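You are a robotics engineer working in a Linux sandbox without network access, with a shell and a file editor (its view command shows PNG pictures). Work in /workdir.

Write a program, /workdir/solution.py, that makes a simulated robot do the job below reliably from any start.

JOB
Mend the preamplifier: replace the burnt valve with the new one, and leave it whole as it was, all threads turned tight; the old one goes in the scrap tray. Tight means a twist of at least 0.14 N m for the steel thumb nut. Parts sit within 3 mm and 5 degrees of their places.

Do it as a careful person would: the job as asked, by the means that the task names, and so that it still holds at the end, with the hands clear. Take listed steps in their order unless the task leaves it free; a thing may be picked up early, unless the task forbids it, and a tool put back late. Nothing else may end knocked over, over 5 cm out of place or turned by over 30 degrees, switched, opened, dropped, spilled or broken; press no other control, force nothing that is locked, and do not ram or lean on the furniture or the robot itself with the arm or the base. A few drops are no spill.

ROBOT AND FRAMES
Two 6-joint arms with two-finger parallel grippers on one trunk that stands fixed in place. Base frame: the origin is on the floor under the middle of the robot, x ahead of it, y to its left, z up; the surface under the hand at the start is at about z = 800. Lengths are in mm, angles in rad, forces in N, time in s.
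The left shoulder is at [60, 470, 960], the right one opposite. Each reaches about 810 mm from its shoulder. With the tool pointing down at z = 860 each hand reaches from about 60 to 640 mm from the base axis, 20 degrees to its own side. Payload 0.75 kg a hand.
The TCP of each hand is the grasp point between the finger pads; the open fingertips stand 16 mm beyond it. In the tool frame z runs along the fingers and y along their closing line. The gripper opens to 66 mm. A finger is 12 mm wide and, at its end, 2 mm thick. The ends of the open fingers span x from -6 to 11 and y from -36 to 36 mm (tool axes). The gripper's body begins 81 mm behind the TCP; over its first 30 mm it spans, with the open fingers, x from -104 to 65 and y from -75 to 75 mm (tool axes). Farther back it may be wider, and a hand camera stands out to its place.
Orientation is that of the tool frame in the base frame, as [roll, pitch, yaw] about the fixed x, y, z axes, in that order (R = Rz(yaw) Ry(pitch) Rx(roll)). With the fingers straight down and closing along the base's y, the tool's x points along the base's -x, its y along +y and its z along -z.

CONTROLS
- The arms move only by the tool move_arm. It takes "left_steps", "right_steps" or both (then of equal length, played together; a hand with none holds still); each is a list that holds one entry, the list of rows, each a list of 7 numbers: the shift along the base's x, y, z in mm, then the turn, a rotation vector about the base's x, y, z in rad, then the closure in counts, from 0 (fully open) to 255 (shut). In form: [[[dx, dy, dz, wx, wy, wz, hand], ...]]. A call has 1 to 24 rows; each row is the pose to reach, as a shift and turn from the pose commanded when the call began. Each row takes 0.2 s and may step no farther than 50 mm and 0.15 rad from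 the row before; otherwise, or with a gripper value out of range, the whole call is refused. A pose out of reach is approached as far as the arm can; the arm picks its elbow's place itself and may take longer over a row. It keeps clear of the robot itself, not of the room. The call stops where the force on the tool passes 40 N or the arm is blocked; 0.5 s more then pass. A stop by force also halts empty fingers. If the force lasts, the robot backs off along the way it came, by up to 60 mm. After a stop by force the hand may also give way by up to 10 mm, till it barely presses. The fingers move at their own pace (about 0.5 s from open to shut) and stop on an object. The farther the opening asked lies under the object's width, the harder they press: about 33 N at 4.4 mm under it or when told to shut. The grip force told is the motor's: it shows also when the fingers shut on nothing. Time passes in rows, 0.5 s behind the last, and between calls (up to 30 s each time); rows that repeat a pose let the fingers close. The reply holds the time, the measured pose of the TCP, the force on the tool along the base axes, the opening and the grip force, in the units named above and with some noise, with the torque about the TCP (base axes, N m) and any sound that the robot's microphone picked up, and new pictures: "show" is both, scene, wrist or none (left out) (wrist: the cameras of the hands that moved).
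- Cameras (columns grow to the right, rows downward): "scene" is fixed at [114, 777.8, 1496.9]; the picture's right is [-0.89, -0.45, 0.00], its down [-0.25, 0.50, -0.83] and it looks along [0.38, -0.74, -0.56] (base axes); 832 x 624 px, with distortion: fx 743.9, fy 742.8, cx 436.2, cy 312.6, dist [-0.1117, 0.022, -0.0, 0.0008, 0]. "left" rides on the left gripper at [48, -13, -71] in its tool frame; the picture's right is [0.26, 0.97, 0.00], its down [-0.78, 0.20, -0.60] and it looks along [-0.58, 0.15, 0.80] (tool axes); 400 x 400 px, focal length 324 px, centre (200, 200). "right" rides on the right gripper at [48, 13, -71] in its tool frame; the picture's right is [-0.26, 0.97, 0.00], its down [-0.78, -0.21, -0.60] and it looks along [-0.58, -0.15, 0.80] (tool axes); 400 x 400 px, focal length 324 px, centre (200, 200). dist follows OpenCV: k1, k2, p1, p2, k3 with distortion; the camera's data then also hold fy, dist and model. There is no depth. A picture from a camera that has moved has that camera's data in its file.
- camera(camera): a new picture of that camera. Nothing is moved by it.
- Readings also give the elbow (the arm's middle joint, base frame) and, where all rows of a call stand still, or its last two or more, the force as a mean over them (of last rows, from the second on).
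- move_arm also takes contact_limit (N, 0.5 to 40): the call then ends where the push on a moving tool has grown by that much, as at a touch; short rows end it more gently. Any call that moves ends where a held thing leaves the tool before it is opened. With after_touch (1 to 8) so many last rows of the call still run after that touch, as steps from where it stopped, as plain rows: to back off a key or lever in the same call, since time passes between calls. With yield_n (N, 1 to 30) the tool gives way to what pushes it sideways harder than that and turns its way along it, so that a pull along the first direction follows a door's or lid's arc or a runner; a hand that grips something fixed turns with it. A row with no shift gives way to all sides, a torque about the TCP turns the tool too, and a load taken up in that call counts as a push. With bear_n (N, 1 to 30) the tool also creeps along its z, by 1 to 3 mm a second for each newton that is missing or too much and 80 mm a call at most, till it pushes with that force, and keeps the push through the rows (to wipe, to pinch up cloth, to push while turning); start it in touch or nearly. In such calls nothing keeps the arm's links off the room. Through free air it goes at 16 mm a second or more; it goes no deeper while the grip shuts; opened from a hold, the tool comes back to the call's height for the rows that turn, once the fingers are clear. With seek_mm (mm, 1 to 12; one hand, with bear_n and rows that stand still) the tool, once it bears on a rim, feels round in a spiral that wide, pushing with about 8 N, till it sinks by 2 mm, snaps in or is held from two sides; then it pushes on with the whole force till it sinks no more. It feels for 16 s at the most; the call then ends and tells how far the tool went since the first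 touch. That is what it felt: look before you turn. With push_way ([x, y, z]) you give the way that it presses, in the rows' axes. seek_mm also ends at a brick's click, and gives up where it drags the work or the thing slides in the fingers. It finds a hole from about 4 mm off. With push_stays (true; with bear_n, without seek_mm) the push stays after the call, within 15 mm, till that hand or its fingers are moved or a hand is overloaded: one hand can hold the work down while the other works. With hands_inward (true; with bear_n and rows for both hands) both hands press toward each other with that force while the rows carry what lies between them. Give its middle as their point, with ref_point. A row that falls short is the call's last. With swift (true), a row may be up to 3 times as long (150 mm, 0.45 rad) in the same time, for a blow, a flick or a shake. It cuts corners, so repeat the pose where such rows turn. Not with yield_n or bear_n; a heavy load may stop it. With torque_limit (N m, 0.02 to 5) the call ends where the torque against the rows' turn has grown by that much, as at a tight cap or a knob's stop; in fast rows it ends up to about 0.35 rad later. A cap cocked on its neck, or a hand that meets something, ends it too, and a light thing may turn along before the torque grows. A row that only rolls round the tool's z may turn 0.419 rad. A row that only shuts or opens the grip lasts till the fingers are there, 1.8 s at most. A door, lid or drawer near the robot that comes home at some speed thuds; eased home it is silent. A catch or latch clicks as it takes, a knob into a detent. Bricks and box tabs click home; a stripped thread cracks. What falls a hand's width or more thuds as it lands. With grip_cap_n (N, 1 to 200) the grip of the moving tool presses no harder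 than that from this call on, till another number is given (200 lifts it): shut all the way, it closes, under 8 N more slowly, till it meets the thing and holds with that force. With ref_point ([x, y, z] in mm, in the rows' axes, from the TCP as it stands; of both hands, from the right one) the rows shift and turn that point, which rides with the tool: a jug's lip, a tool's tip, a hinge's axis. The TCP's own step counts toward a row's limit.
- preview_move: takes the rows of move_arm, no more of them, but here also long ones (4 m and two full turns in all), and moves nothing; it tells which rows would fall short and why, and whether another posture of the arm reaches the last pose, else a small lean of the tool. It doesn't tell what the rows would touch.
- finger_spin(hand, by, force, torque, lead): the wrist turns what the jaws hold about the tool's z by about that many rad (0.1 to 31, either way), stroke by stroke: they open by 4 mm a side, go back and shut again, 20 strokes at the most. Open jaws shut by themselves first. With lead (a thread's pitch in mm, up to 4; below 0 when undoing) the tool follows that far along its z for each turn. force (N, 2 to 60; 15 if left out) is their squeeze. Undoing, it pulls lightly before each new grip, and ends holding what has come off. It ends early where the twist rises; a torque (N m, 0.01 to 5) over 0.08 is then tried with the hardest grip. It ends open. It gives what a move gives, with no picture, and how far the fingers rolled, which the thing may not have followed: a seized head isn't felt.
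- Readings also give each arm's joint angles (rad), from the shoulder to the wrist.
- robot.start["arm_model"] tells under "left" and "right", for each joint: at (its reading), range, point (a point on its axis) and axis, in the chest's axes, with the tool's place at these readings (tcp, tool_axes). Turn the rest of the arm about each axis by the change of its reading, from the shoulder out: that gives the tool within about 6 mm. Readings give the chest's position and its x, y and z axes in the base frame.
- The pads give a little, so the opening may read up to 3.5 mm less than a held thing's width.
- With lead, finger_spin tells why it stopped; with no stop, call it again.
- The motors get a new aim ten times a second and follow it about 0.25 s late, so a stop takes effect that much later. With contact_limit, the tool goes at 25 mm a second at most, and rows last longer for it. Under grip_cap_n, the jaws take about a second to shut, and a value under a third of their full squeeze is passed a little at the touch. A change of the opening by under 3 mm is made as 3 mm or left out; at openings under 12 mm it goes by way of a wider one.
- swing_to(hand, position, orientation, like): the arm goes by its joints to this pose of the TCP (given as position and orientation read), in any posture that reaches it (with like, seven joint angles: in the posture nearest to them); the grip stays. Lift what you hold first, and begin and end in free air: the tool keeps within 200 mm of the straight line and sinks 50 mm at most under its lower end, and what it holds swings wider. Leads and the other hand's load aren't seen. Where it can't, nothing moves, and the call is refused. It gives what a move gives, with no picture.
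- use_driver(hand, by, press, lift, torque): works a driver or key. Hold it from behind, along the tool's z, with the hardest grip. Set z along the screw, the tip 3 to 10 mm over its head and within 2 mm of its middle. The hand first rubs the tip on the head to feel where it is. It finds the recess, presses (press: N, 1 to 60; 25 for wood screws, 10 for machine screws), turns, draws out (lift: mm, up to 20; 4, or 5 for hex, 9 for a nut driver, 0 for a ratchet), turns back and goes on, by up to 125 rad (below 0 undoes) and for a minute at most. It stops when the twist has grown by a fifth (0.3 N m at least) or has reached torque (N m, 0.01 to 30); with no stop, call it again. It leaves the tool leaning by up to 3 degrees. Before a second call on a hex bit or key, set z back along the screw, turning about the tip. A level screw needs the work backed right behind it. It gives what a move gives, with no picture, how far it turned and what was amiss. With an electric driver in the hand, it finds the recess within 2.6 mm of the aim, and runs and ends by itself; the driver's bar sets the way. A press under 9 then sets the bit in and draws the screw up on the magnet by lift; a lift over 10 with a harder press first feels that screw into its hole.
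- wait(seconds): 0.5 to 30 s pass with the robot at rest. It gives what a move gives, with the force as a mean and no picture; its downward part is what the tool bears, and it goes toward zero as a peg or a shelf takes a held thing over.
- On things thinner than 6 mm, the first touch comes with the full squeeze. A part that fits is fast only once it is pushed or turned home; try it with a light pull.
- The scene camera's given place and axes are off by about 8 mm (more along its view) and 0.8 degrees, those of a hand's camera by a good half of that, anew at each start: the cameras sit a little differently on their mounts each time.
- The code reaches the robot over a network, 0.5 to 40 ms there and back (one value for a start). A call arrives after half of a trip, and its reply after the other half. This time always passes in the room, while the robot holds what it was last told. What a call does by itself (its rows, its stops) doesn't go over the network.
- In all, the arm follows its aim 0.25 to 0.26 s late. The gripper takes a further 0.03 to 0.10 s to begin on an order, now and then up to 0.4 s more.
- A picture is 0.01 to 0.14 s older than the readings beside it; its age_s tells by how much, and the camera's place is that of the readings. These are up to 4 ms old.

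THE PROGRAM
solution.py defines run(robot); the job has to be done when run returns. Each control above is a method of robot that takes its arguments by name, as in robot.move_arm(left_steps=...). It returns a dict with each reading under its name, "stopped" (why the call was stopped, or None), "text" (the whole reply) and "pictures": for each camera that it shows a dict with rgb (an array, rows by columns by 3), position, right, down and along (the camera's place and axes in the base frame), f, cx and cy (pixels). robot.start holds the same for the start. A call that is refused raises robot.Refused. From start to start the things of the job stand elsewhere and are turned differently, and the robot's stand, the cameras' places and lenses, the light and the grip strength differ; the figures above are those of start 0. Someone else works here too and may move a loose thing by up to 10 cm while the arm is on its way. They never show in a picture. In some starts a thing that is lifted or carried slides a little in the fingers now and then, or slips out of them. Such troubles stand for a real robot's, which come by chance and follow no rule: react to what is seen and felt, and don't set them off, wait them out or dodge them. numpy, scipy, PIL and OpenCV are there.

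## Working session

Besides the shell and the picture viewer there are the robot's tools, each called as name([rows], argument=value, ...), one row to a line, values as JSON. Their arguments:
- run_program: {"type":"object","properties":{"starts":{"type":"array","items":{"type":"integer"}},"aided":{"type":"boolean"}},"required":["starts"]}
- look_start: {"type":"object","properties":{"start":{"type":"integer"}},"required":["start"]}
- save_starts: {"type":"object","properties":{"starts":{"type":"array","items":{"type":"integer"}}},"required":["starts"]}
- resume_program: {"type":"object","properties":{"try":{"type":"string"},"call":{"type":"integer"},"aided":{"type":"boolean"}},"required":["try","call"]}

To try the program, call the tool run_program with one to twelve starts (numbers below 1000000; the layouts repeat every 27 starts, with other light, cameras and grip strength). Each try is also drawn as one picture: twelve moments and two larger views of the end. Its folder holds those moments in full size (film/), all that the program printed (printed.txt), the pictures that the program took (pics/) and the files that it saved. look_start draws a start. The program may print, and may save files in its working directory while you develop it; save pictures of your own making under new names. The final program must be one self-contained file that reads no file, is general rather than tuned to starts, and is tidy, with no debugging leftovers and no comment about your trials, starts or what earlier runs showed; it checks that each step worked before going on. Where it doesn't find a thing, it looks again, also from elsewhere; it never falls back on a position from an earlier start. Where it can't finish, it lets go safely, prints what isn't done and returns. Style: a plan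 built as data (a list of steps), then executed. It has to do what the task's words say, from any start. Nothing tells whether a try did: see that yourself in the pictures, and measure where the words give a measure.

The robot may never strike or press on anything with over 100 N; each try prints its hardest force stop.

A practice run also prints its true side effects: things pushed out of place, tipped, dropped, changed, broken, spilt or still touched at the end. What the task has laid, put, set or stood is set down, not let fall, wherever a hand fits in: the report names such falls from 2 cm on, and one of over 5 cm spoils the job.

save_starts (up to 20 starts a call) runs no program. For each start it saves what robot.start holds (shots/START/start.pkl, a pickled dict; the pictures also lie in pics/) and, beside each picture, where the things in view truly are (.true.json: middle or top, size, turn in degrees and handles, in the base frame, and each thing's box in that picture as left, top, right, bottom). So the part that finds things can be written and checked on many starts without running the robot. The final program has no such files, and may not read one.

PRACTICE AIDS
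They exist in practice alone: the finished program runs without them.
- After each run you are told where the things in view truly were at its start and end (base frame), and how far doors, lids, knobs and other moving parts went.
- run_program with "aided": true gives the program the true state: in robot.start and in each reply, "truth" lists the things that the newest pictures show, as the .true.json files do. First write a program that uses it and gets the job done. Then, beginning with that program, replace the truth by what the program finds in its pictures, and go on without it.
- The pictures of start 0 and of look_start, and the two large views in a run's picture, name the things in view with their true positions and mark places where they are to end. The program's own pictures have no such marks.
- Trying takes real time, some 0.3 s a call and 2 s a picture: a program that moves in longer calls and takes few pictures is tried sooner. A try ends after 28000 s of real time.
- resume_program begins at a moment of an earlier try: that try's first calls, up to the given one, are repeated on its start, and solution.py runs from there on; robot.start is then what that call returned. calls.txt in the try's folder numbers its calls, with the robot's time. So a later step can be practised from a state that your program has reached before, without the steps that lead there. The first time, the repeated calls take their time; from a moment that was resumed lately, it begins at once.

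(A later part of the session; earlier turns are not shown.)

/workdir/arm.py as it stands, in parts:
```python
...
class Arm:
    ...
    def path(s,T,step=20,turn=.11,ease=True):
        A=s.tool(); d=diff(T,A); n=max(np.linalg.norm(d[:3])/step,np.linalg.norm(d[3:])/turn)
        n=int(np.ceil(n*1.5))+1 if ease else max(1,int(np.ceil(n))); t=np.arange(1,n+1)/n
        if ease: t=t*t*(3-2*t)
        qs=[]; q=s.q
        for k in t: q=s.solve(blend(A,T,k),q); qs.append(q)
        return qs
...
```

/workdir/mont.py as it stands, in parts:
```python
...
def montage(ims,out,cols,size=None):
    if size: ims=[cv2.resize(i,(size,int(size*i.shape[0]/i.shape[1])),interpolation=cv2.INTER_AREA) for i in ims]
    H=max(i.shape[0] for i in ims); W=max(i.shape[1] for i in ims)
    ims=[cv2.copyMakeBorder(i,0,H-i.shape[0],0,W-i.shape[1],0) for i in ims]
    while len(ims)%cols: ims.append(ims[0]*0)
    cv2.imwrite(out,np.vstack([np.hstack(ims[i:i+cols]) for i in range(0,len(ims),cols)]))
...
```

```bash
cd /workdir && cat src/40_arm.py
```

```text
# ---------------------------------------------------------------- the hand and the arm

UPPER_ARM, FOREARM, WRIST = np.array([59.55, 0, 300]), 300.0, 199.7
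REACH = 594.0   # shoulder to wrist; farther out the force readings are useless
JOINT_RANGE = np.array([[-165, -98, 5, -100, 8, -168], [165, 68, 170, 100, 120, 168]]) * DEG
COMPLIANCE = np.array([5, 5.3, 5.3, 20, 12, 100]) / 1000    # rad per N m
DOWNWARD = pose(rotation=np.diag([-1.0, 1, -1]))
# The middle of the pads, with its z on the line from the wrist through it.
PINCH = pose((2.8, 0, 9), turned((0, 2.8 / (WRIST + 9), 0)))


def finger(opening, side, lengths):
    """Corners of a finger, in the tool frame, at these lengths from its tip."""
    return np.array([(x, side * (opening / 2 + y), 16 - length) for length in lengths
                     for x in (8.2 + 0.2 * length, -1.4 - 0.36 * length)
                     for y in (0.05 + 0.1 * length, 2.05 + 0.45 * length)])


def hand_points(opening):
    """Points on the fingers, the gripper's body, the camera and the wrist, in the tool frame."""
    fingers = np.vstack([finger(opening, side, range(0, 61, 5)) for side in (-1, 1)])
    body = [(x, y, -81) for x in np.linspace(-104, 65, 8) for y in np.linspace(-75, 75, 7)]
    camera = [(x, y, -58) for x in (35, 50, 65) for y in np.linspace(-36, 36, 7)]
    wrist = [(55 * np.cos(angle), 55 * np.sin(angle), z) for z in (-150, -240) for angle in YAWS[::3]]
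    return np.vstack([fingers, (fingers[2::4] + fingers[1::4]) / 2, body, camera, wrist])


def finger_outline(view, mount, opening):
    shape = Shape()
    for side in (-1, 1):
        corners = finger(opening, side, (0, 42))
        hull = cv2.convexHull(view.project(mount, corners).astype(np.float32), returnPoints=False).ravel()
        for a, b in zip(hull, np.roll(hull, -1)):
            if min(a, b) < 4:
                shape.line(corners[a], corners[b], int(norm(corners[a] - corners[b])) + 4, LIGHTER)
    return Outline(view, shape, mount)


class Arm:
    """One arm: where its hand truly is, and how to get it somewhere despite its soft joints."""

    def __init__(self, robot, side):
        self.robot, self.side, self.sign = robot, side, 1 if side == "left" else -1
        self.shoulder = np.array(robot.start["chest position"]) + (60, 470 * self.sign, 0)
        self.base = np.eye(4)           # the robot's frame in the amplifier's
        self.offsets = np.zeros(6)      # true joint angles less their readings
        self.read(robot.start)
        self.mount = self.told_mount = inv(self.told) @ View(robot.start["pictures"][side]).told
        # Covariance of the joint offsets, the camera's mount and the base.
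        self.doubt = spread(np.array([1.5, 1.2, 1.5, 3, 3, 2.5]) * DEG, [0.12] * 3, [0.35 * DEG] * 3,
                            15, 15, 4, np.array([0.4, 0.4, 2]) * DEG)
        self.last_look = self.joints
        self.friction = np.full((2, 6), 0.85)   # of each joint, forwards and backwards
        self.extra_sag, self.aim_doubt = np.zeros(6), spread([0] * 6, [0.003] * 6)
        self.forget_aim()
        self.opening = 66.0
        self.held, self.hold = None, None

    # Kinematics, in the robot's frame.

    def forward(self, joints):
        """The tool's pose and its Jacobian."""
        axes = np.array([(0, 0, -self.sign), (0, 1, 0), (0, 1, 0)] * 2, float)
        axes[5] = axes[0]
        links = {2: UPPER_ARM, 3: (0, 0, FOREARM)}
        point, rotation, points, ways = self.shoulder, np.eye(3), [], []
        for index, (axis, angle) in enumerate(zip(axes, joints)):
            point = point + rotation @ links.get(index, (0, 0, 0))
            points.append(point)
            ways.append(rotation @ axis)
            rotation = rotation @ turned(axis * angle)
        point = point + rotation[:, 2] * WRIST
        return pose(point, rotation), np.hstack([np.cross(ways, point - np.array(points)), ways]).T

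    def inverse(self, tool):
        wrist = moved(tool, (0, 0, -WRIST)) - self.shoulder
        upper, span = norm(UPPER_ARM), norm(wrist)
        slant = np.arctan2(norm(wrist[:2]), wrist[2])
        lift = slant - np.arccos(min(1, (upper ** 2 + span ** 2 - FOREARM ** 2) / (2 * upper * span)))
        lift -= np.arctan2(UPPER_ARM[0], UPPER_ARM[2])
        fore = slant + np.arccos(min(1, (FOREARM ** 2 + span ** 2 - upper ** 2) / (2 * FOREARM * span)))
        rest = (turned((0, 0, heading(wrist))) @ turned((0, fore, 0))).T @ tool[:3, :3]
        return np.array([-self.sign * heading(wrist), lift, fore - lift, -self.sign * heading(rest[:, 2]),
                         np.arccos(np.clip(rest[2, 2], -1, 1)), -self.sign * np.arctan2(rest[2, 1], -rest[2, 0])])

    # The same in the amplifier's frame, with the errors that the camera has shown.

    def tool(self, joints=None):
        return self.base @ self.forward((self.joints if joints is None else joints) + self.offsets)[0]

    def camera(self):
        return self.tool() @ self.mount

    def joints_for(self, tool):
        return self.inverse(inv(self.base) @ tool) - self.offsets

    def bearing(self, point):
        return heading(point - moved(self.base, self.shoulder))

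    def reaches(self, tool):
        wrist = moved(inv(self.base) @ tool, (0, 0, -WRIST))
        joints = self.joints_for(tool)
        return (norm(wrist - self.shoulder) < self.span() - 3
                and (JOINT_RANGE[0] < joints).all() and (joints < JOINT_RANGE[1]).all())

    def span(self):
        """The true distance from shoulder to wrist at which the readings tell REACH."""
        return REACH - 60 * self.offsets[2]

    def within_reach(self, tool, pivot=None):
        """The pose, leant about the pivot towards the shoulder as far as the arm needs."""
        pivot = (tool @ PINCH)[:3, 3] if pivot is None else pivot
        wrist, shoulder = moved(tool, (0, 0, -WRIST)) - pivot, moved(self.base, self.shoulder) - pivot
        a, b = norm(wrist), norm(shoulder)
        allowed = np.arccos(np.clip((a * a + b * b - self.span() ** 2) / (2 * a * b), -1, 1))
        lean = max(0, np.arccos(wrist @ shoulder / (a * b)) - allowed)
        return about(pivot, unit(np.cross(wrist, shoulder)) * lean) @ tool

    # Readings.

    def read(self, reply):
        self.reply = reply
        self.width, self.force, self.torque, position, angles, joints = (
            np.array(reply[f"{self.side}_{name}"]) for name in
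            ("grip_width", "contact_force", "ft_torque", "position", "orientation", "joint angles"))
        self.told = pose(position, Rotation.from_euler("xyz", angles).as_matrix())
        joints = np.delete(joints, 2)
        tool, slope = self.forward(joints)
        weighted = slope.T * np.repeat([1 / 0.08 ** 2, 1 / 5e-4 ** 2], 3)
        self.joints = joints + solve(weighted @ slope + np.eye(6) / 5e-4 ** 2, weighted @ between(self.told, tool))

    def heard(self, *sounds):
        lines = [line for line in self.reply["text"].splitlines() if line.startswith("heard")]
        return any(sound in line for line in lines for sound in sounds)

    @staticmethod
    def sag_and_play(joints):
        """How far the joints hang beyond their aim, and by how much friction can hold them off that."""
        radius = (UPPER_ARM[0] * np.cos(joints[1]) + UPPER_ARM[2] * np.sin(joints[1])
                  + FOREARM * np.sin(joints[1] + joints[2]))
        lean = np.sin(joints[[1, 2, 4]].sum())
        return np.array([(0, 0.038 * radius, 8 + 4 * lean, 0, 9 * lean, 0),
                         (2, 0.026 * radius, 7, 2.5, 3.5, 2)]) / 1000

    def load(self):
        """The joint torques that the force and torque readings stand for."""
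        tool, slope = self.forward(self.joints)
        at_wrist = slope[:3, :3] - np.cross(slope[3:, :3].T, tool[:3, 2] * WRIST).T
        return np.r_[self.force @ at_wrist / 1000, self.torque @ slope[3:, 3:]]

    def felt_aim(self):
        return self.joints - self.sag_and_play(self.joints)[0] - COMPLIANCE * self.load()

    def forget_aim(self):
        """Start anew from what is felt, as a stop changes the commanded pose."""
        self.aim = self.felt_aim()
        self.aim_doubt = spread([3] * 3, [0.01] * 3, np.sqrt(np.diag(self.aim_doubt))[6:])

    def learn_aim(self, travelled):
        """Correct the commanded pose and the joints' sag by the motors' torque (a Kalman update)."""
        tool, slope = self.forward(self.aim - self.extra_sag)
        by_pose = solve(slope, block_diag(np.eye(3), tool[:3, :3]))
        effect = np.hstack([by_pose, np.eye(6)])
        doubt = self.aim_doubt + spread([0.02] * 3, [5e-5] * 3, [0.0015 * np.sqrt(travelled + 0.005)] * 6)
        noise = (by_pose @ spread([0.4] * 3, [0.002] * 3) @ by_pose.T
                 + spread(0.002 + 0.25 * np.abs(COMPLIANCE * self.load())))
        gain = doubt @ effect.T @ inv(effect @ doubt @ effect.T + noise)
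        change = gain @ (self.felt_aim() - self.aim)
        self.aim, self.extra_sag = self.aim + effect @ change, self.extra_sag + change[6:]
        self.aim_doubt = doubt - gain @ effect @ doubt

    def twist(self):
        """The torque with which the held thing resists a clockwise turn."""
        return float(-self.torque @ self.told[:3, 2])

    # Moving.

    def send(self, aims, opening=None, **options):
        """Give the motors these aims in turn; returns why the move was stopped, if it was."""
        self.opening = self.opening if opening is None else opening
        closure = float(np.clip(255 * (1 - self.opening / 66), 0, 255))
        path, last, origin = [], self.aim, self.aim
        for aim in aims:
            step = between(self.forward(aim)[0], self.forward(last)[0])
            count = int(max(norm(step[:3]) / 45, norm(step[3:]) / (0.4 if options.get("swift") else 0.14))) + 1
            path += list(np.linspace(last, aim, count + 1)[1:])
            last = aim
        for first in range(0, len(path), 24):
            start, *poses = (self.forward(aim - self.extra_sag)[0] for aim in [self.aim, *path[first:first + 24]])
            rows = [[*map(float, between(tool, start)), closure] for tool in poses]
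            try:
                self.read(self.robot.move_arm(**{f"{self.side}_steps": [rows]}, **options))
            except self.robot.Refused as refusal:
                raise Mishap(str(refusal)) from refusal
            self.aim = path[first + len(rows) - 1]
            stopped = self.reply["stopped"] or "out of reach" in self.reply["text"] and "out of reach"
            if stopped:
                self.forget_aim()
                return stopped
        self.learn_aim(np.abs(self.aim - origin)[:5].sum())
        return None

    def move(self, aims, opening=None):
        stopped = self.send(aims, opening)
        if stopped:
            raise Mishap(stopped)

    def edge(self, joints, ways):
        """The aim at which joints that stand there are about to turn these ways."""
        sag, play = self.sag_and_play(joints)
        return joints - sag + ways * play * np.where(ways > 0, *self.friction)

    def follow(self, path, opening=None):
        """Go through these joint angles, aiming ahead by what sag and friction take away."""
        ways = np.clip((self.aim - self.slack_aim()) / self.sag_and_play(self.joints)[1], -1, 1)
        at, aims = self.joints, []
        for joints in path:
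            going = np.abs(joints - at) > 4e-4
            ways, at = np.where(going, np.sign(joints - at), ways), np.where(going, joints, at)
            aims.append(self.edge(at, ways))
        self.move(aims + aims[-1:], opening)
        if np.abs(self.joints - path[-1]).max() > 0.1:
            raise Mishap(f"the {self.side} arm is held up on its way")

    def line(self, start, end):
        """Joint angles along a straight line between two poses, with a soft start and stop."""
        first, last = (self.joints_for(self.within_reach(tool)) for tool in (start, end))
        points = [(tool @ PINCH)[:3, 3] for tool in (start, end)]
        turn = max(np.abs(last - first)[[0, 5]].max(), norm(between(self.tool(last), self.tool(first))[3:]))
        count = int(1.5 * max(norm(points[1] - points[0]) / 30, turn / 0.13)) + 2
        level = norm(between(end, start)[3:]) < 0.3
        path = []
        for part in np.arange(1, count + 1) / count:
            part = part * part * (3 - 2 * part)
            tool = nudged(start, between(end, start) * part) if level else self.tool(first + (last - first) * part)
            shift = points[0] + (points[1] - points[0]) * part - (tool @ PINCH)[:3, 3]
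            path.append(np.clip(self.joints_for(self.within_reach(pose(shift) @ tool)), *JOINT_RANGE))
        return path

    def go(self, tool, opening=None):
        self.follow(self.line(self.tool(), tool), opening)

    def trim(self, tool, point=PINCH, tolerance=0.7, above=0, yaw_tolerance=2 * DEG, tries=8):
        """Bring a point on the hand to its goal, or to that far above it on the shoulder's arc.

        Every move scatters a little, so only the joints that have to move are asked to,
        the others are left slack, and the first result that is good enough is kept.
        """
        limits = np.array([tolerance, tolerance, max(1.3, 1.6 * tolerance), 0.8 * DEG, 0.8 * DEG, yaw_tolerance])
        for attempt in range(tries + 1):
            slope = self.slope(point)
            shear = np.eye(6)
            shear[:2, 2] = -slope[:2, 1] / slope[2, 1]
            error = shear @ between(tool @ point, self.tool() @ point) + (0, 0, above, 0, 0, 0)
            error, slope = error / limits, shear @ slope / limits[:, None]
            good = max(norm(error[:2]), np.abs(error).max()) < 1
            if good or attempt == tries:
                return good
            chosen = np.array(list(product((0.0, 1.0), repeat=6)))
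            slopes_of = slope * chosen[:, None]
            damped = slopes_of.transpose(0, 2, 1) @ slopes_of + 2000 * np.eye(6)
            steps = solve(damped, (error @ slopes_of)[..., None])[..., 0]
            self.creep(steps[np.argmin(norm(error - steps @ slope.T, axis=1) ** 2 + 0.3 * chosen.sum(1))])

    def slope(self, point):
        return slopes(lambda step: between(self.tool(self.joints + step) @ point, self.tool() @ point), 6)

    def creep(self, step):
        """Turn some joints a little, and learn their friction from how far they get."""
        before, ways = self.joints, np.sign(step)
        self.move([self.edge(before, ways) + step * part for part in (0, 0.6, 1)])
        gone, asked = ways * (self.joints - before), np.abs(step)
        excess = np.where(gone < 0.25 * asked, -0.6, np.clip((gone - asked) / self.sag_and_play(before)[1], -0.6, 0.6))
        self.friction = np.clip(self.friction * (1 - 0.3 * excess * [ways > 0, ways < 0]), 0.4, 2)

    def land(self, depth):
        """Sink by the shoulder joint alone, which leaves the hand on its line."""
        shoulder = np.eye(6)[1]
        edge, drop = self.edge(self.joints, shoulder), shoulder * depth / -self.slope(PINCH)[2, 1]
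        self.move([edge + drop * part for part in (0, 0.4, 0.7, 1, 1)])

    def slack_aim(self):
        """The aim with which the arm stays where it is and presses on nothing."""
        return self.joints - self.sag_and_play(self.joints)[0]

    def relax(self):
        self.move([self.slack_aim()] * 2)

    def pulling(self, force):
        """The change of aim that pulls straight up with that force; below 0 it pushes down."""
        return COMPLIANCE * self.forward(self.joints + self.offsets)[1][2] * force / 1000

    def pull(self, slack, force):
        goal = slack + self.pulling(force)
        self.move([(self.aim + goal) / 2, goal])

    def grips(self, thing):
        return abs(self.width - thing.kind.width) < 2.5

    def lifting(self):
        """The upward force that the shoulder joint's torque stands for, its friction included."""
        return -1000 * self.load()[1] / self.forward(self.joints)[1][2, 1]

    def grip(self, opening):
        self.move([self.aim], opening)

    def roll(self, angle, opening, aim=None, pace=0.36, **options):
        """Turn about the pinch with the wrist alone, anticlockwise from above; may be stopped."""
        start, aim = self.forward(self.joints)[0] @ PINCH, self.aim if aim is None else aim
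        aims = [aim] if opening != self.opening else []
        for part in np.linspace(0, 1, int(abs(angle) / pace) + 2)[1:]:
            change = self.inverse(start @ upright(yaw=-angle * part) @ inv(PINCH)) - self.joints
            change[5] = (change[5] - self.sign * angle * part + np.pi) % (2 * np.pi) - np.pi + self.sign * angle * part
            aims.append(aim + change * (0, 0, 0, 1.3, 1.3, 1))
        return self.send(aims, opening, swift=True, **options)

    # Looking.

    def snapshot(self):
        view = View(self.robot.camera(camera=self.side)["pictures"][self.side])
        self.joints = self.inverse(view.told @ inv(self.told_mount))
        return view

    def picture(self):
        """A view with the fingers and what they hold masked out."""
        view = self.snapshot()
        if self.held:
            self.check_hold(view)
            for corners in self.held.shape.corners():
                view.hide(self.mount, moved(self.hold, corners), 3)
            if self.held.kind.round:
                view.hide(self.mount, self.held.points(self.hold), 8)
        for side in (-1, 1):
            links = [(x, side * (self.width / 2 + y), z) for x, z in ((34, -34), (-24, -50)) for y in (5, 32)]
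            view.hide(self.mount, np.vstack([finger(self.width, side, (0, 52)), links]))
        return view

    def check_hold(self, view):
        """See that the held thing is still there, and whether it has slid between the fingers."""
        if not self.grips(self.held):
            raise Mishap(f"the {self.held.name} is no longer in the hand")
        pinch = upright(z=self.held.kind.pinch)
        shape, guess = Shape().include(self.held.shape, inv(pinch)), self.hold @ pinch
        fit = fit_slide(view, shape, self.mount, guess)
        if fit.support > 0.42:
            self.hold = fit.frame @ inv(pinch)
        if fit.support < 0.48 and self.held.kind.height > 40:   # a tall part can slide far and still be held
            lower = fit_slide(view, shape, self.mount, guess @ upright(z=-12))
            if lower.support > max(fit.support + 0.04, 0.3):
                self.hold = lower.frame @ inv(pinch)

    def fit_mount(self):
        """Find how the camera sits on the hand from the fingers' outlines."""
        shots, fits = [], []
        for opening in (24, 44, 66):
            self.grip(opening)
            shots.append((self.snapshot(), float(self.width)))

        def outlines(mount):
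            return [finger_outline(view, mount, width) for view, width in shots]

        for depth in (-9, -4.5, 0, 4.5, 9):
            start = self.told_mount @ pose((0, 0, depth))
            outline = outlines(start)[0]
            start = start @ pose((*outline.best_shifts(44)[0] * -85 / outline.view.focal, 0))
            fits.append(align(outlines, self.told_mount, inv(spread([4] * 3, [0.006] * 3)), (12, 8, 5, 3, 2, 2), start))
        fit = max(fits, key=Fit.merit)
        if fit.support < 0.5:
            raise Mishap(f"the {self.side} camera does not show the fingers clearly")
        self.mount = fit.frame

    def corrected(self, change):
        centre = np.array([0, 0, 900.0])
        return (self.offsets + change[:6], pose(change[6:9]) @ about(PINCH[:3, 3], change[9:12]) @ self.mount,
                pose(change[12:15]) @ about(centre, change[15:]) @ self.base)

    def loosen(self, shift, turn):
        """Allow for the amplifier having slid or turned by about that much."""
        self.doubt = self.doubt + spread([0] * 12, shift, shift, 0, 0, 0, turn)

    def sight(self, view, shape, needed, wide=False):
        """Correct the arm's errors by a view of the amplifier (a Kalman update), if enough of it fits."""
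        camera = self.camera()

        def camera_error(change):
            offsets, mount, base = self.corrected(change)
            return between(base @ self.forward(self.joints + offsets)[0] @ mount, camera)

        slope = slopes(camera_error, 18)
        travelled = min(np.abs(self.joints - self.last_look).sum(), 2) + 0.03
        drift = spread([0.02 * DEG] * 6, [0] * 6, 0.4, 0.4, 0.1, np.array([0.01, 0.01, 0.05]) * DEG)
        doubt = self.doubt + travelled * drift
        expected = slope @ doubt @ slope.T + spread([0.15] * 3, [0.05 * DEG] * 3)
        prior = inv(4 * expected)
        fit = fit_camera(view, shape, camera, prior, 50 if wide else 10)
        fits = fit.support > (needed if wide else needed - 0.1)
        if fits:
            gain = doubt @ slope.T @ inv(np.eye(6) + fit.information @ expected)
            change = gain @ (fit.information + prior) @ between(fit.frame, camera)
            self.offsets, self.mount, self.base = self.corrected(change)
            self.doubt, self.last_look = doubt - gain @ fit.information @ slope @ doubt, self.joints
        return fits
```

```bash
cd /workdir && sed -n 1,109p src/10_geometry.py; sed -n 150,311p src/20_shapes.py
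```

```text
"""Mend the preamplifier: change its burnt valve and put every part back.

Places are given in the amplifier's frame: the origin is on the floor under the
middle socket, x runs from the front panel to the back, y to the left, z up (mm).
Each arm learns where it is in that frame from the edges that its camera sees.
"""
from dataclasses import dataclass, replace
from itertools import product

import cv2
import numpy as np
from numpy.linalg import inv, norm, solve
from scipy.linalg import block_diag, eigvalsh
from scipy.ndimage import gaussian_filter1d, maximum_filter1d
from scipy.spatial.transform import Rotation

PLAN = [
    ("find_work", "amplifier"),
    ("take_off", "left nut"),
    ("take_off", "right nut"),
    ("take_off", "guard"),
    ("take_off", "can"),
    ("scrap", "burnt valve"),
    ("put_on", "new valve"),
    ("put_on", "can"),
    ("put_on", "guard"),
    ("put_on", "left nut"),
    ("put_on", "right nut"),
    ("inspect", "amplifier"),
]
# A nut that has fallen where it cannot be seen or reached is fetched with the guard off.
DETOURS = {
    ("take_off", "left nut"): [("take_off", "right nut"), ("take_off", "guard")],
    ("take_off", "right nut"): [("take_off", "guard")],
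    ("put_on", "left nut"): [("take_off", "guard"), ("take_off", "left nut"), ("put_on", "guard")],
    ("put_on", "right nut"): [("take_off", "left nut"), ("take_off", "guard"), ("take_off", "right nut"),
                              ("put_on", "guard"), ("put_on", "left nut")],
}
ATTEMPTS = 6
DEG = np.pi / 180
YAWS = np.arange(-180, 180, 15) * DEG


class Mishap(Exception):
    """A step did not work out; it is begun anew from what can be seen."""


# ---------------------------------------------------------------- poses

def turned(vector):
    return Rotation.from_rotvec(vector).as_matrix()


def pose(position=(0, 0, 0), rotation=np.eye(3)):
    frame = np.eye(4)
    frame[:3, :3], frame[:3, 3] = rotation, position
    return frame


def upright(x=0, y=0, z=0, yaw=0):
    return pose((x, y, z), turned((0, 0, yaw)))


def raised(frame, by):
    return pose((0, 0, by)) @ frame


def nudged(frame, step):
    """The frame shifted by step[:3] and turned on the spot by step[3:]."""
    return pose(frame[:3, 3] + step[:3], turned(step[3:]) @ frame[:3, :3])


def between(to, start):
    """The step that nudges `start` onto `to`."""
    turn = Rotation.from_matrix(to[:3, :3] @ start[:3, :3].T).as_rotvec()
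    return np.r_[to[:3, 3] - start[:3, 3], turn]


def about(point, turn):
    rotation = turned(turn)
    return pose(point - rotation @ point, rotation)


def moved(frame, points):
    return np.asarray(points) @ frame[:3, :3].T + frame[:3, 3]


def unit(vectors):
    return vectors / np.maximum(norm(vectors, axis=-1, keepdims=True), 1e-9)


def heading(vector):
    return np.arctan2(vector[1], vector[0])


def lean_of(frame):
    return np.arccos(np.clip(frame[2, 2], -1, 1))


def slopes(function, size, step=1e-5):
    """The Jacobian of a function at zero."""
    origin = function(np.zeros(size))
    return np.stack([(function(step * way) - origin) / step for way in np.eye(size)], -1)


def spread(*sigmas):
    return np.diag(np.concatenate([np.atleast_1d(sigma) for sigma in sigmas]) ** 2.0)


    return shape


def nut_shape():
    shape = Shape()
    shape.cylinder(0, 0, 11, 4.3, 14, 5)
    shape.ring(0, 0, 14, 11)
    shape.ring(0, 0, 4.3, 11.1)
    shape.cylinder(0, 0, 7, 0, 4.3, 2)              # boss
    shape.ring(0, 0, 0, 7, 12)
    for z in (0, 14):
        shape.ring(0, 0, z, 2.4, 28)
    return shape


def can_shape():
    shape = Shape()
    shape.cylinder(0, 0, 14.2, 0, 60, 16)
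    shape.ring(0, 0, 60, 14.2)
    shape.ring(0, 0, 60, 5.9, 20)
    shape.ring(0, 0, 0, 14.2)
    shape.ring(0, 0, 0, 12.15, 30)
    return shape


def valve_shape(clear):
    shape = Shape()
    for angle in np.arange(10) * np.pi / 5:         # pins
        shape.line(*(moved(upright(yaw=angle), (5.9, 0, z)) for z in (1, 7)), 3)
    shape.cylinder(0, 0, 10, 8.4, 9.2)              # foot of the glass
    shape.ring(0, 0, 8.9, 10.25, 24)
    shape.dome(0, 0, 43.2, 10.1, 6.2)
    shape.cylinder(0, 0, 1.4, 48, 53, 3)            # pip
    shape.ring(0, 0, 53, 1, 8)
    if clear:
        shape.cylinder(0, 0, 10.1, 39.6, 43.2, 3)   # silvered cap
        shape.cylinder(0, 0, 5, 15, 40)             # electrodes between two mica discs
        shape.cylinder(0, 0, 8, 15, 15.5)
        shape.ring(0, 0, 15.35, 9.06, 40)
        shape.ring(0, 0, 36.4, 8.72, 36)
    else:
        shape.cylinder(0, 0, 10.15, 8.9, 43.2, 14)
    return shape


def holder_shape():
    shape = Shape()
    shape.cylinder(0, 0, 19.9, 0, 12)
    shape.ring(0, 0, 12, 19.9, 60)
    shape.ring(0, 0, 0, 19.9, 60)
    return shape


def tray_shape():
    shape = Shape()
    shape.box((-55, 55), (-42.5, 42.5), (0, 3))
    for side in (-1, 1):
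        shape.box((52 * side, 55 * side), (-42.5, 42.5), (0, 26))
        shape.box((-55, 55), (39.5 * side, 42.5 * side), (0, 26))
    return shape


def stand_shape():
    shape = Shape()
    shape.box((-400, 215), (-900, 900), (0, 840))       # with the berth that the robot gives it
    return shape


def bench_shape():
    shape = Shape()
    shape.box((-155, 135), (-310, 370), (TABLE, BOARD))
    shape.box((-160, 500), (-900, 900), (0, TABLE))
    for rise in range(0, 265, 38):                  # the leaflet leans back on its stand
        shape.box((138 + 0.73 * rise, 380), (-90, 390), (TABLE, TABLE + rise + 38))
    return shape


@dataclass
class Kind:
    """What the hand has to know of a part; heights count from its foot."""
    shape: Shape
    fixing: str     # "thread", "plug" or "rest"
    height: float
    pinch: float    # height at which the pads take it
    width: float    # the gripper's reading when it holds the part
    opening: float  # the gripper's opening on the way to and from it
    draw: float     # how far it has to move straight up to get clear of its seat
    mouth: float    # height over its seat at which the close fit begins
    sink: float     # how far it sinks into that under a light push, at the least
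    porch: tuple    # x and greatest y of the place by way of which it leaves and enters the amplifier
    rim: float = 0      # how far aside of its seat it can be set down on the rim
    crown: float = 0    # height of the top on which fingertips can press
    leans: tuple = (0, 90, 180)     # at which it can come to rest, in degrees
    round: bool = True


NUT = Kind(nut_shape(), "thread", 14, 12, 20.2, 31, 11, 11, 3, (0, 150), rim=5, leans=(0, 47, 90, 180))
GUARD = Kind(guard_shape(), "rest", 17, 12, 51.2, 66, 13, 12.7, 4, (5, 250), leans=(0,), round=False)
CAN = Kind(can_shape(), "plug", 60, 46, 27.1, 44, 55, 7.2, 3, (-75, 0), crown=60)
OLD_VALVE = Kind(valve_shape(clear=False), "plug", 53, 34, 19.1, 34, 8, 7.4, 1.3, (-70, 0))
NEW_VALVE = Kind(valve_shape(clear=True), "plug", 53, 24, 19.1, 30, 8, 7.4, 1.3, (-70, 0), rim=5, crown=51)


@dataclass
class Thing:
    name: str
    shape: Shape
    place: np.ndarray
    state: str = "loose"        # or "mounted", "placed" (not yet fast), "held", "lost", "fallen", "scrapped"
    kind: Kind = None
    seat: np.ndarray = None     # where a part belongs

    def points(self, place=np.eye(4)):
        """Points all over a part, if it were at that place."""
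        rims = [(x + radius * np.cos(angle), y + radius * np.sin(angle), z)
                for x, y, radius, *ends, _ in self.shape.cylinders for z in ends for angle in YAWS[::2]]
        return moved(place, np.vstack([self.shape.edges[::3, :3], *rims, (0, 0, 0)]))

    def middle(self, place):
        return moved(place, (0, 0, self.kind.height / 2))

    def resting(self, x, y, level, yaw=0, lean=0):
        """A part's place with its middle over that point of a level surface."""
        place = upright(x, y, 0, yaw) @ pose(rotation=turned((0, lean, 0))) @ upright(z=-self.kind.height / 2)
        return raised(place, level - self.points(place)[:, 2].min())

    def settled(self, place, level):
        """The nearest place in which a part can rest on a level surface."""
        lean = min(self.kind.leans, key=lambda lean: abs(lean * DEG - lean_of(place)))
        yaw = heading(place[:, 2]) if lean % 180 else heading(place[:, 1]) - np.pi / 2
        return self.resting(*self.middle(place)[:2], level, yaw, lean * DEG)

    def off_seat(self, place):
        return norm(place[:2, 3] - self.seat[:2, 3])

    def is_near_seat(self, place):
        return lean_of(place) < 8 * DEG and self.off_seat(place) < 3.5 and abs(place[2, 3] - self.seat[2, 3]) < 7.5

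    def flipped(self, place):
        """The place with foot and top changed over."""
        return place @ pose((0, 0, self.kind.height), turned((0, np.pi, 0)))


def things_of_the_job():
    def part(name, kind, seat):
        return Thing(name, kind.shape, seat, "mounted", kind, seat)

    socket = upright(0, 0, 862)
    things = [
        Thing("amplifier", chassis_shape(), upright(), "mounted"),
        part("left nut", NUT, upright(0, 90, 942)),
        part("right nut", NUT, upright(0, -90, 942)),
        part("guard", GUARD, upright(0, 0, 925, -np.pi / 2)),
        part("can", CAN, upright(0, 0, 861)),
        part("burnt valve", OLD_VALVE, socket),
        Thing("new valve", NEW_VALVE.shape, upright(-80, -210, BOARD + 5), "loose", NEW_VALVE, socket),
        Thing("holder", holder_shape(), upright(-80, -210, BOARD)),
        Thing("bench", bench_shape(), upright()),
    ]
    return {thing.name: thing for thing in things}
```

```bash
cd /workdir && cat runs/094_start405/printed.txt; grep -n -v -E "move_arm$|camera$" runs/094_start405/calls.txt | head; ls runs/094_start405/pics/*.png | sed 's/.*\///' | tr '\n' ' '; cat mont.py; cat dev_solution.py | head -50
```

```text
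take_off right nut: stopped in row 7 (left hand): the held thing left the tool; the commanded pose is now the measured one
take_off right nut: there is no room for the right nut
take_off right nut: there is no room for the right nut
take_off right nut: there is no room for the right nut
take_off right nut: there is no room for the right nut
The preamplifier is mended.
000_left.png 000_right.png 000_scene.png 002_left.png 004_left.png 006_left.png 009_right.png 011_right.png 013_right.png 016_left.png 018_left.png 021_left.png 025_left.png 031_right.png 034_right.png 036_right.png 040_left.png 043_left.png 059_left.png 079_left.png 095_left.png 124_left.png 131_left.png 134_left.png 136_left.png 155_left.png 175_left.png 192_left.png 207_left.png 231_left.png 233_left.png 236_left.png 239_left.png 241_left.png 244_left.png 246_left.png 249_left.png 253_left.png 255_left.png 275_left.png 279_left.png 284_left.png 288_left.png 290_left.png 298_left.png 301_left.png 303_left.png 313_left.png 322_left.png 324_left.png 326_left.png 329_left.png 333_left.png 335_left.png 343_left.png 350_left.png 354_left.png 356_left.png 372_left.png 380_left.png 382_left.png 384_left.png 396_left.png 403_left.png 405_left.png 407_left.png 420_left.png 429_left.png 434_right.png 436_right.png 452_right.png 459_right.png 460_right.png 464_left.png 466_left.png 476_left.png 478_left.png 508_left.png 510_left.png 518_left.png 520_left.png 546_left.png 548_left.png 558_left.png 560_left.png 576_left.png 578_left.png 587_left.png 589_left.png 614_left.png 627_left.png 641_left.png 658_left.png 679_left.png 681_left.png 683_left.png 700_left.png 702_left.png 733_left.png 754_left.png 769_left.png 785_left.png 814_left.png 833_left.png 835_left.png 838_right.png 839_right.png import cv2,numpy as np,pickle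,sys
def montage(ims,out,cols,size=None):
    if size: ims=[cv2.resize(i,(size,int(size*i.shape[0]/i.shape[1])),interpolation=cv2.INTER_AREA) for i in ims]
    H=max(i.shape[0] for i in ims); W=max(i.shape[1] for i in ims)
    ims=[cv2.copyMakeBorder(i,0,H-i.shape[0],0,W-i.shape[1],0) for i in ims]
    while len(ims)%cols: ims.append(ims[0]*0)
    cv2.imwrite(out,np.vstack([np.hstack(ims[i:i+cols]) for i in range(0,len(ims),cols)]))
def bgr(rgb,g=0.7): return (255*(rgb[...,::-1]/255.)**g).astype(np.uint8).copy()
import sys; sys.path.insert(0,'/workdir')
def run(robot):
    import devrun
    devrun.run(robot,attempts=6)
```

```bash
cd /workdir && cat > mm.py <<'E'
import sys,glob,os,cv2
from mont import montage
run,a,b=sys.argv[1],int(sys.argv[2]),int(sys.argv[3]); cols=int(sys.argv[4]) if len(sys.argv)>4 else 5
size=int(sys.argv[5]) if len(sys.argv)>5 else 320
fs=[f for f in sorted(glob.glob(f'runs/{run}/pics/*.png')) if a<=int(os.path.basename(f).split('_')[0])<=b and 'scene' not in f]
ims=[]
for f in fs:
    im=cv2.imread(f); im=(255*(im/255.)**0.75).astype('uint8'); cv2.putText(im,os.path.basename(f)[:-4],(4,20),0,0.7,(0,255,255),2); ims.append(im)
montage(ims,'mm.png',cols,size)
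E
python3 mm.py 094_start405 207 335 5 320
```

```text
(no output)
```

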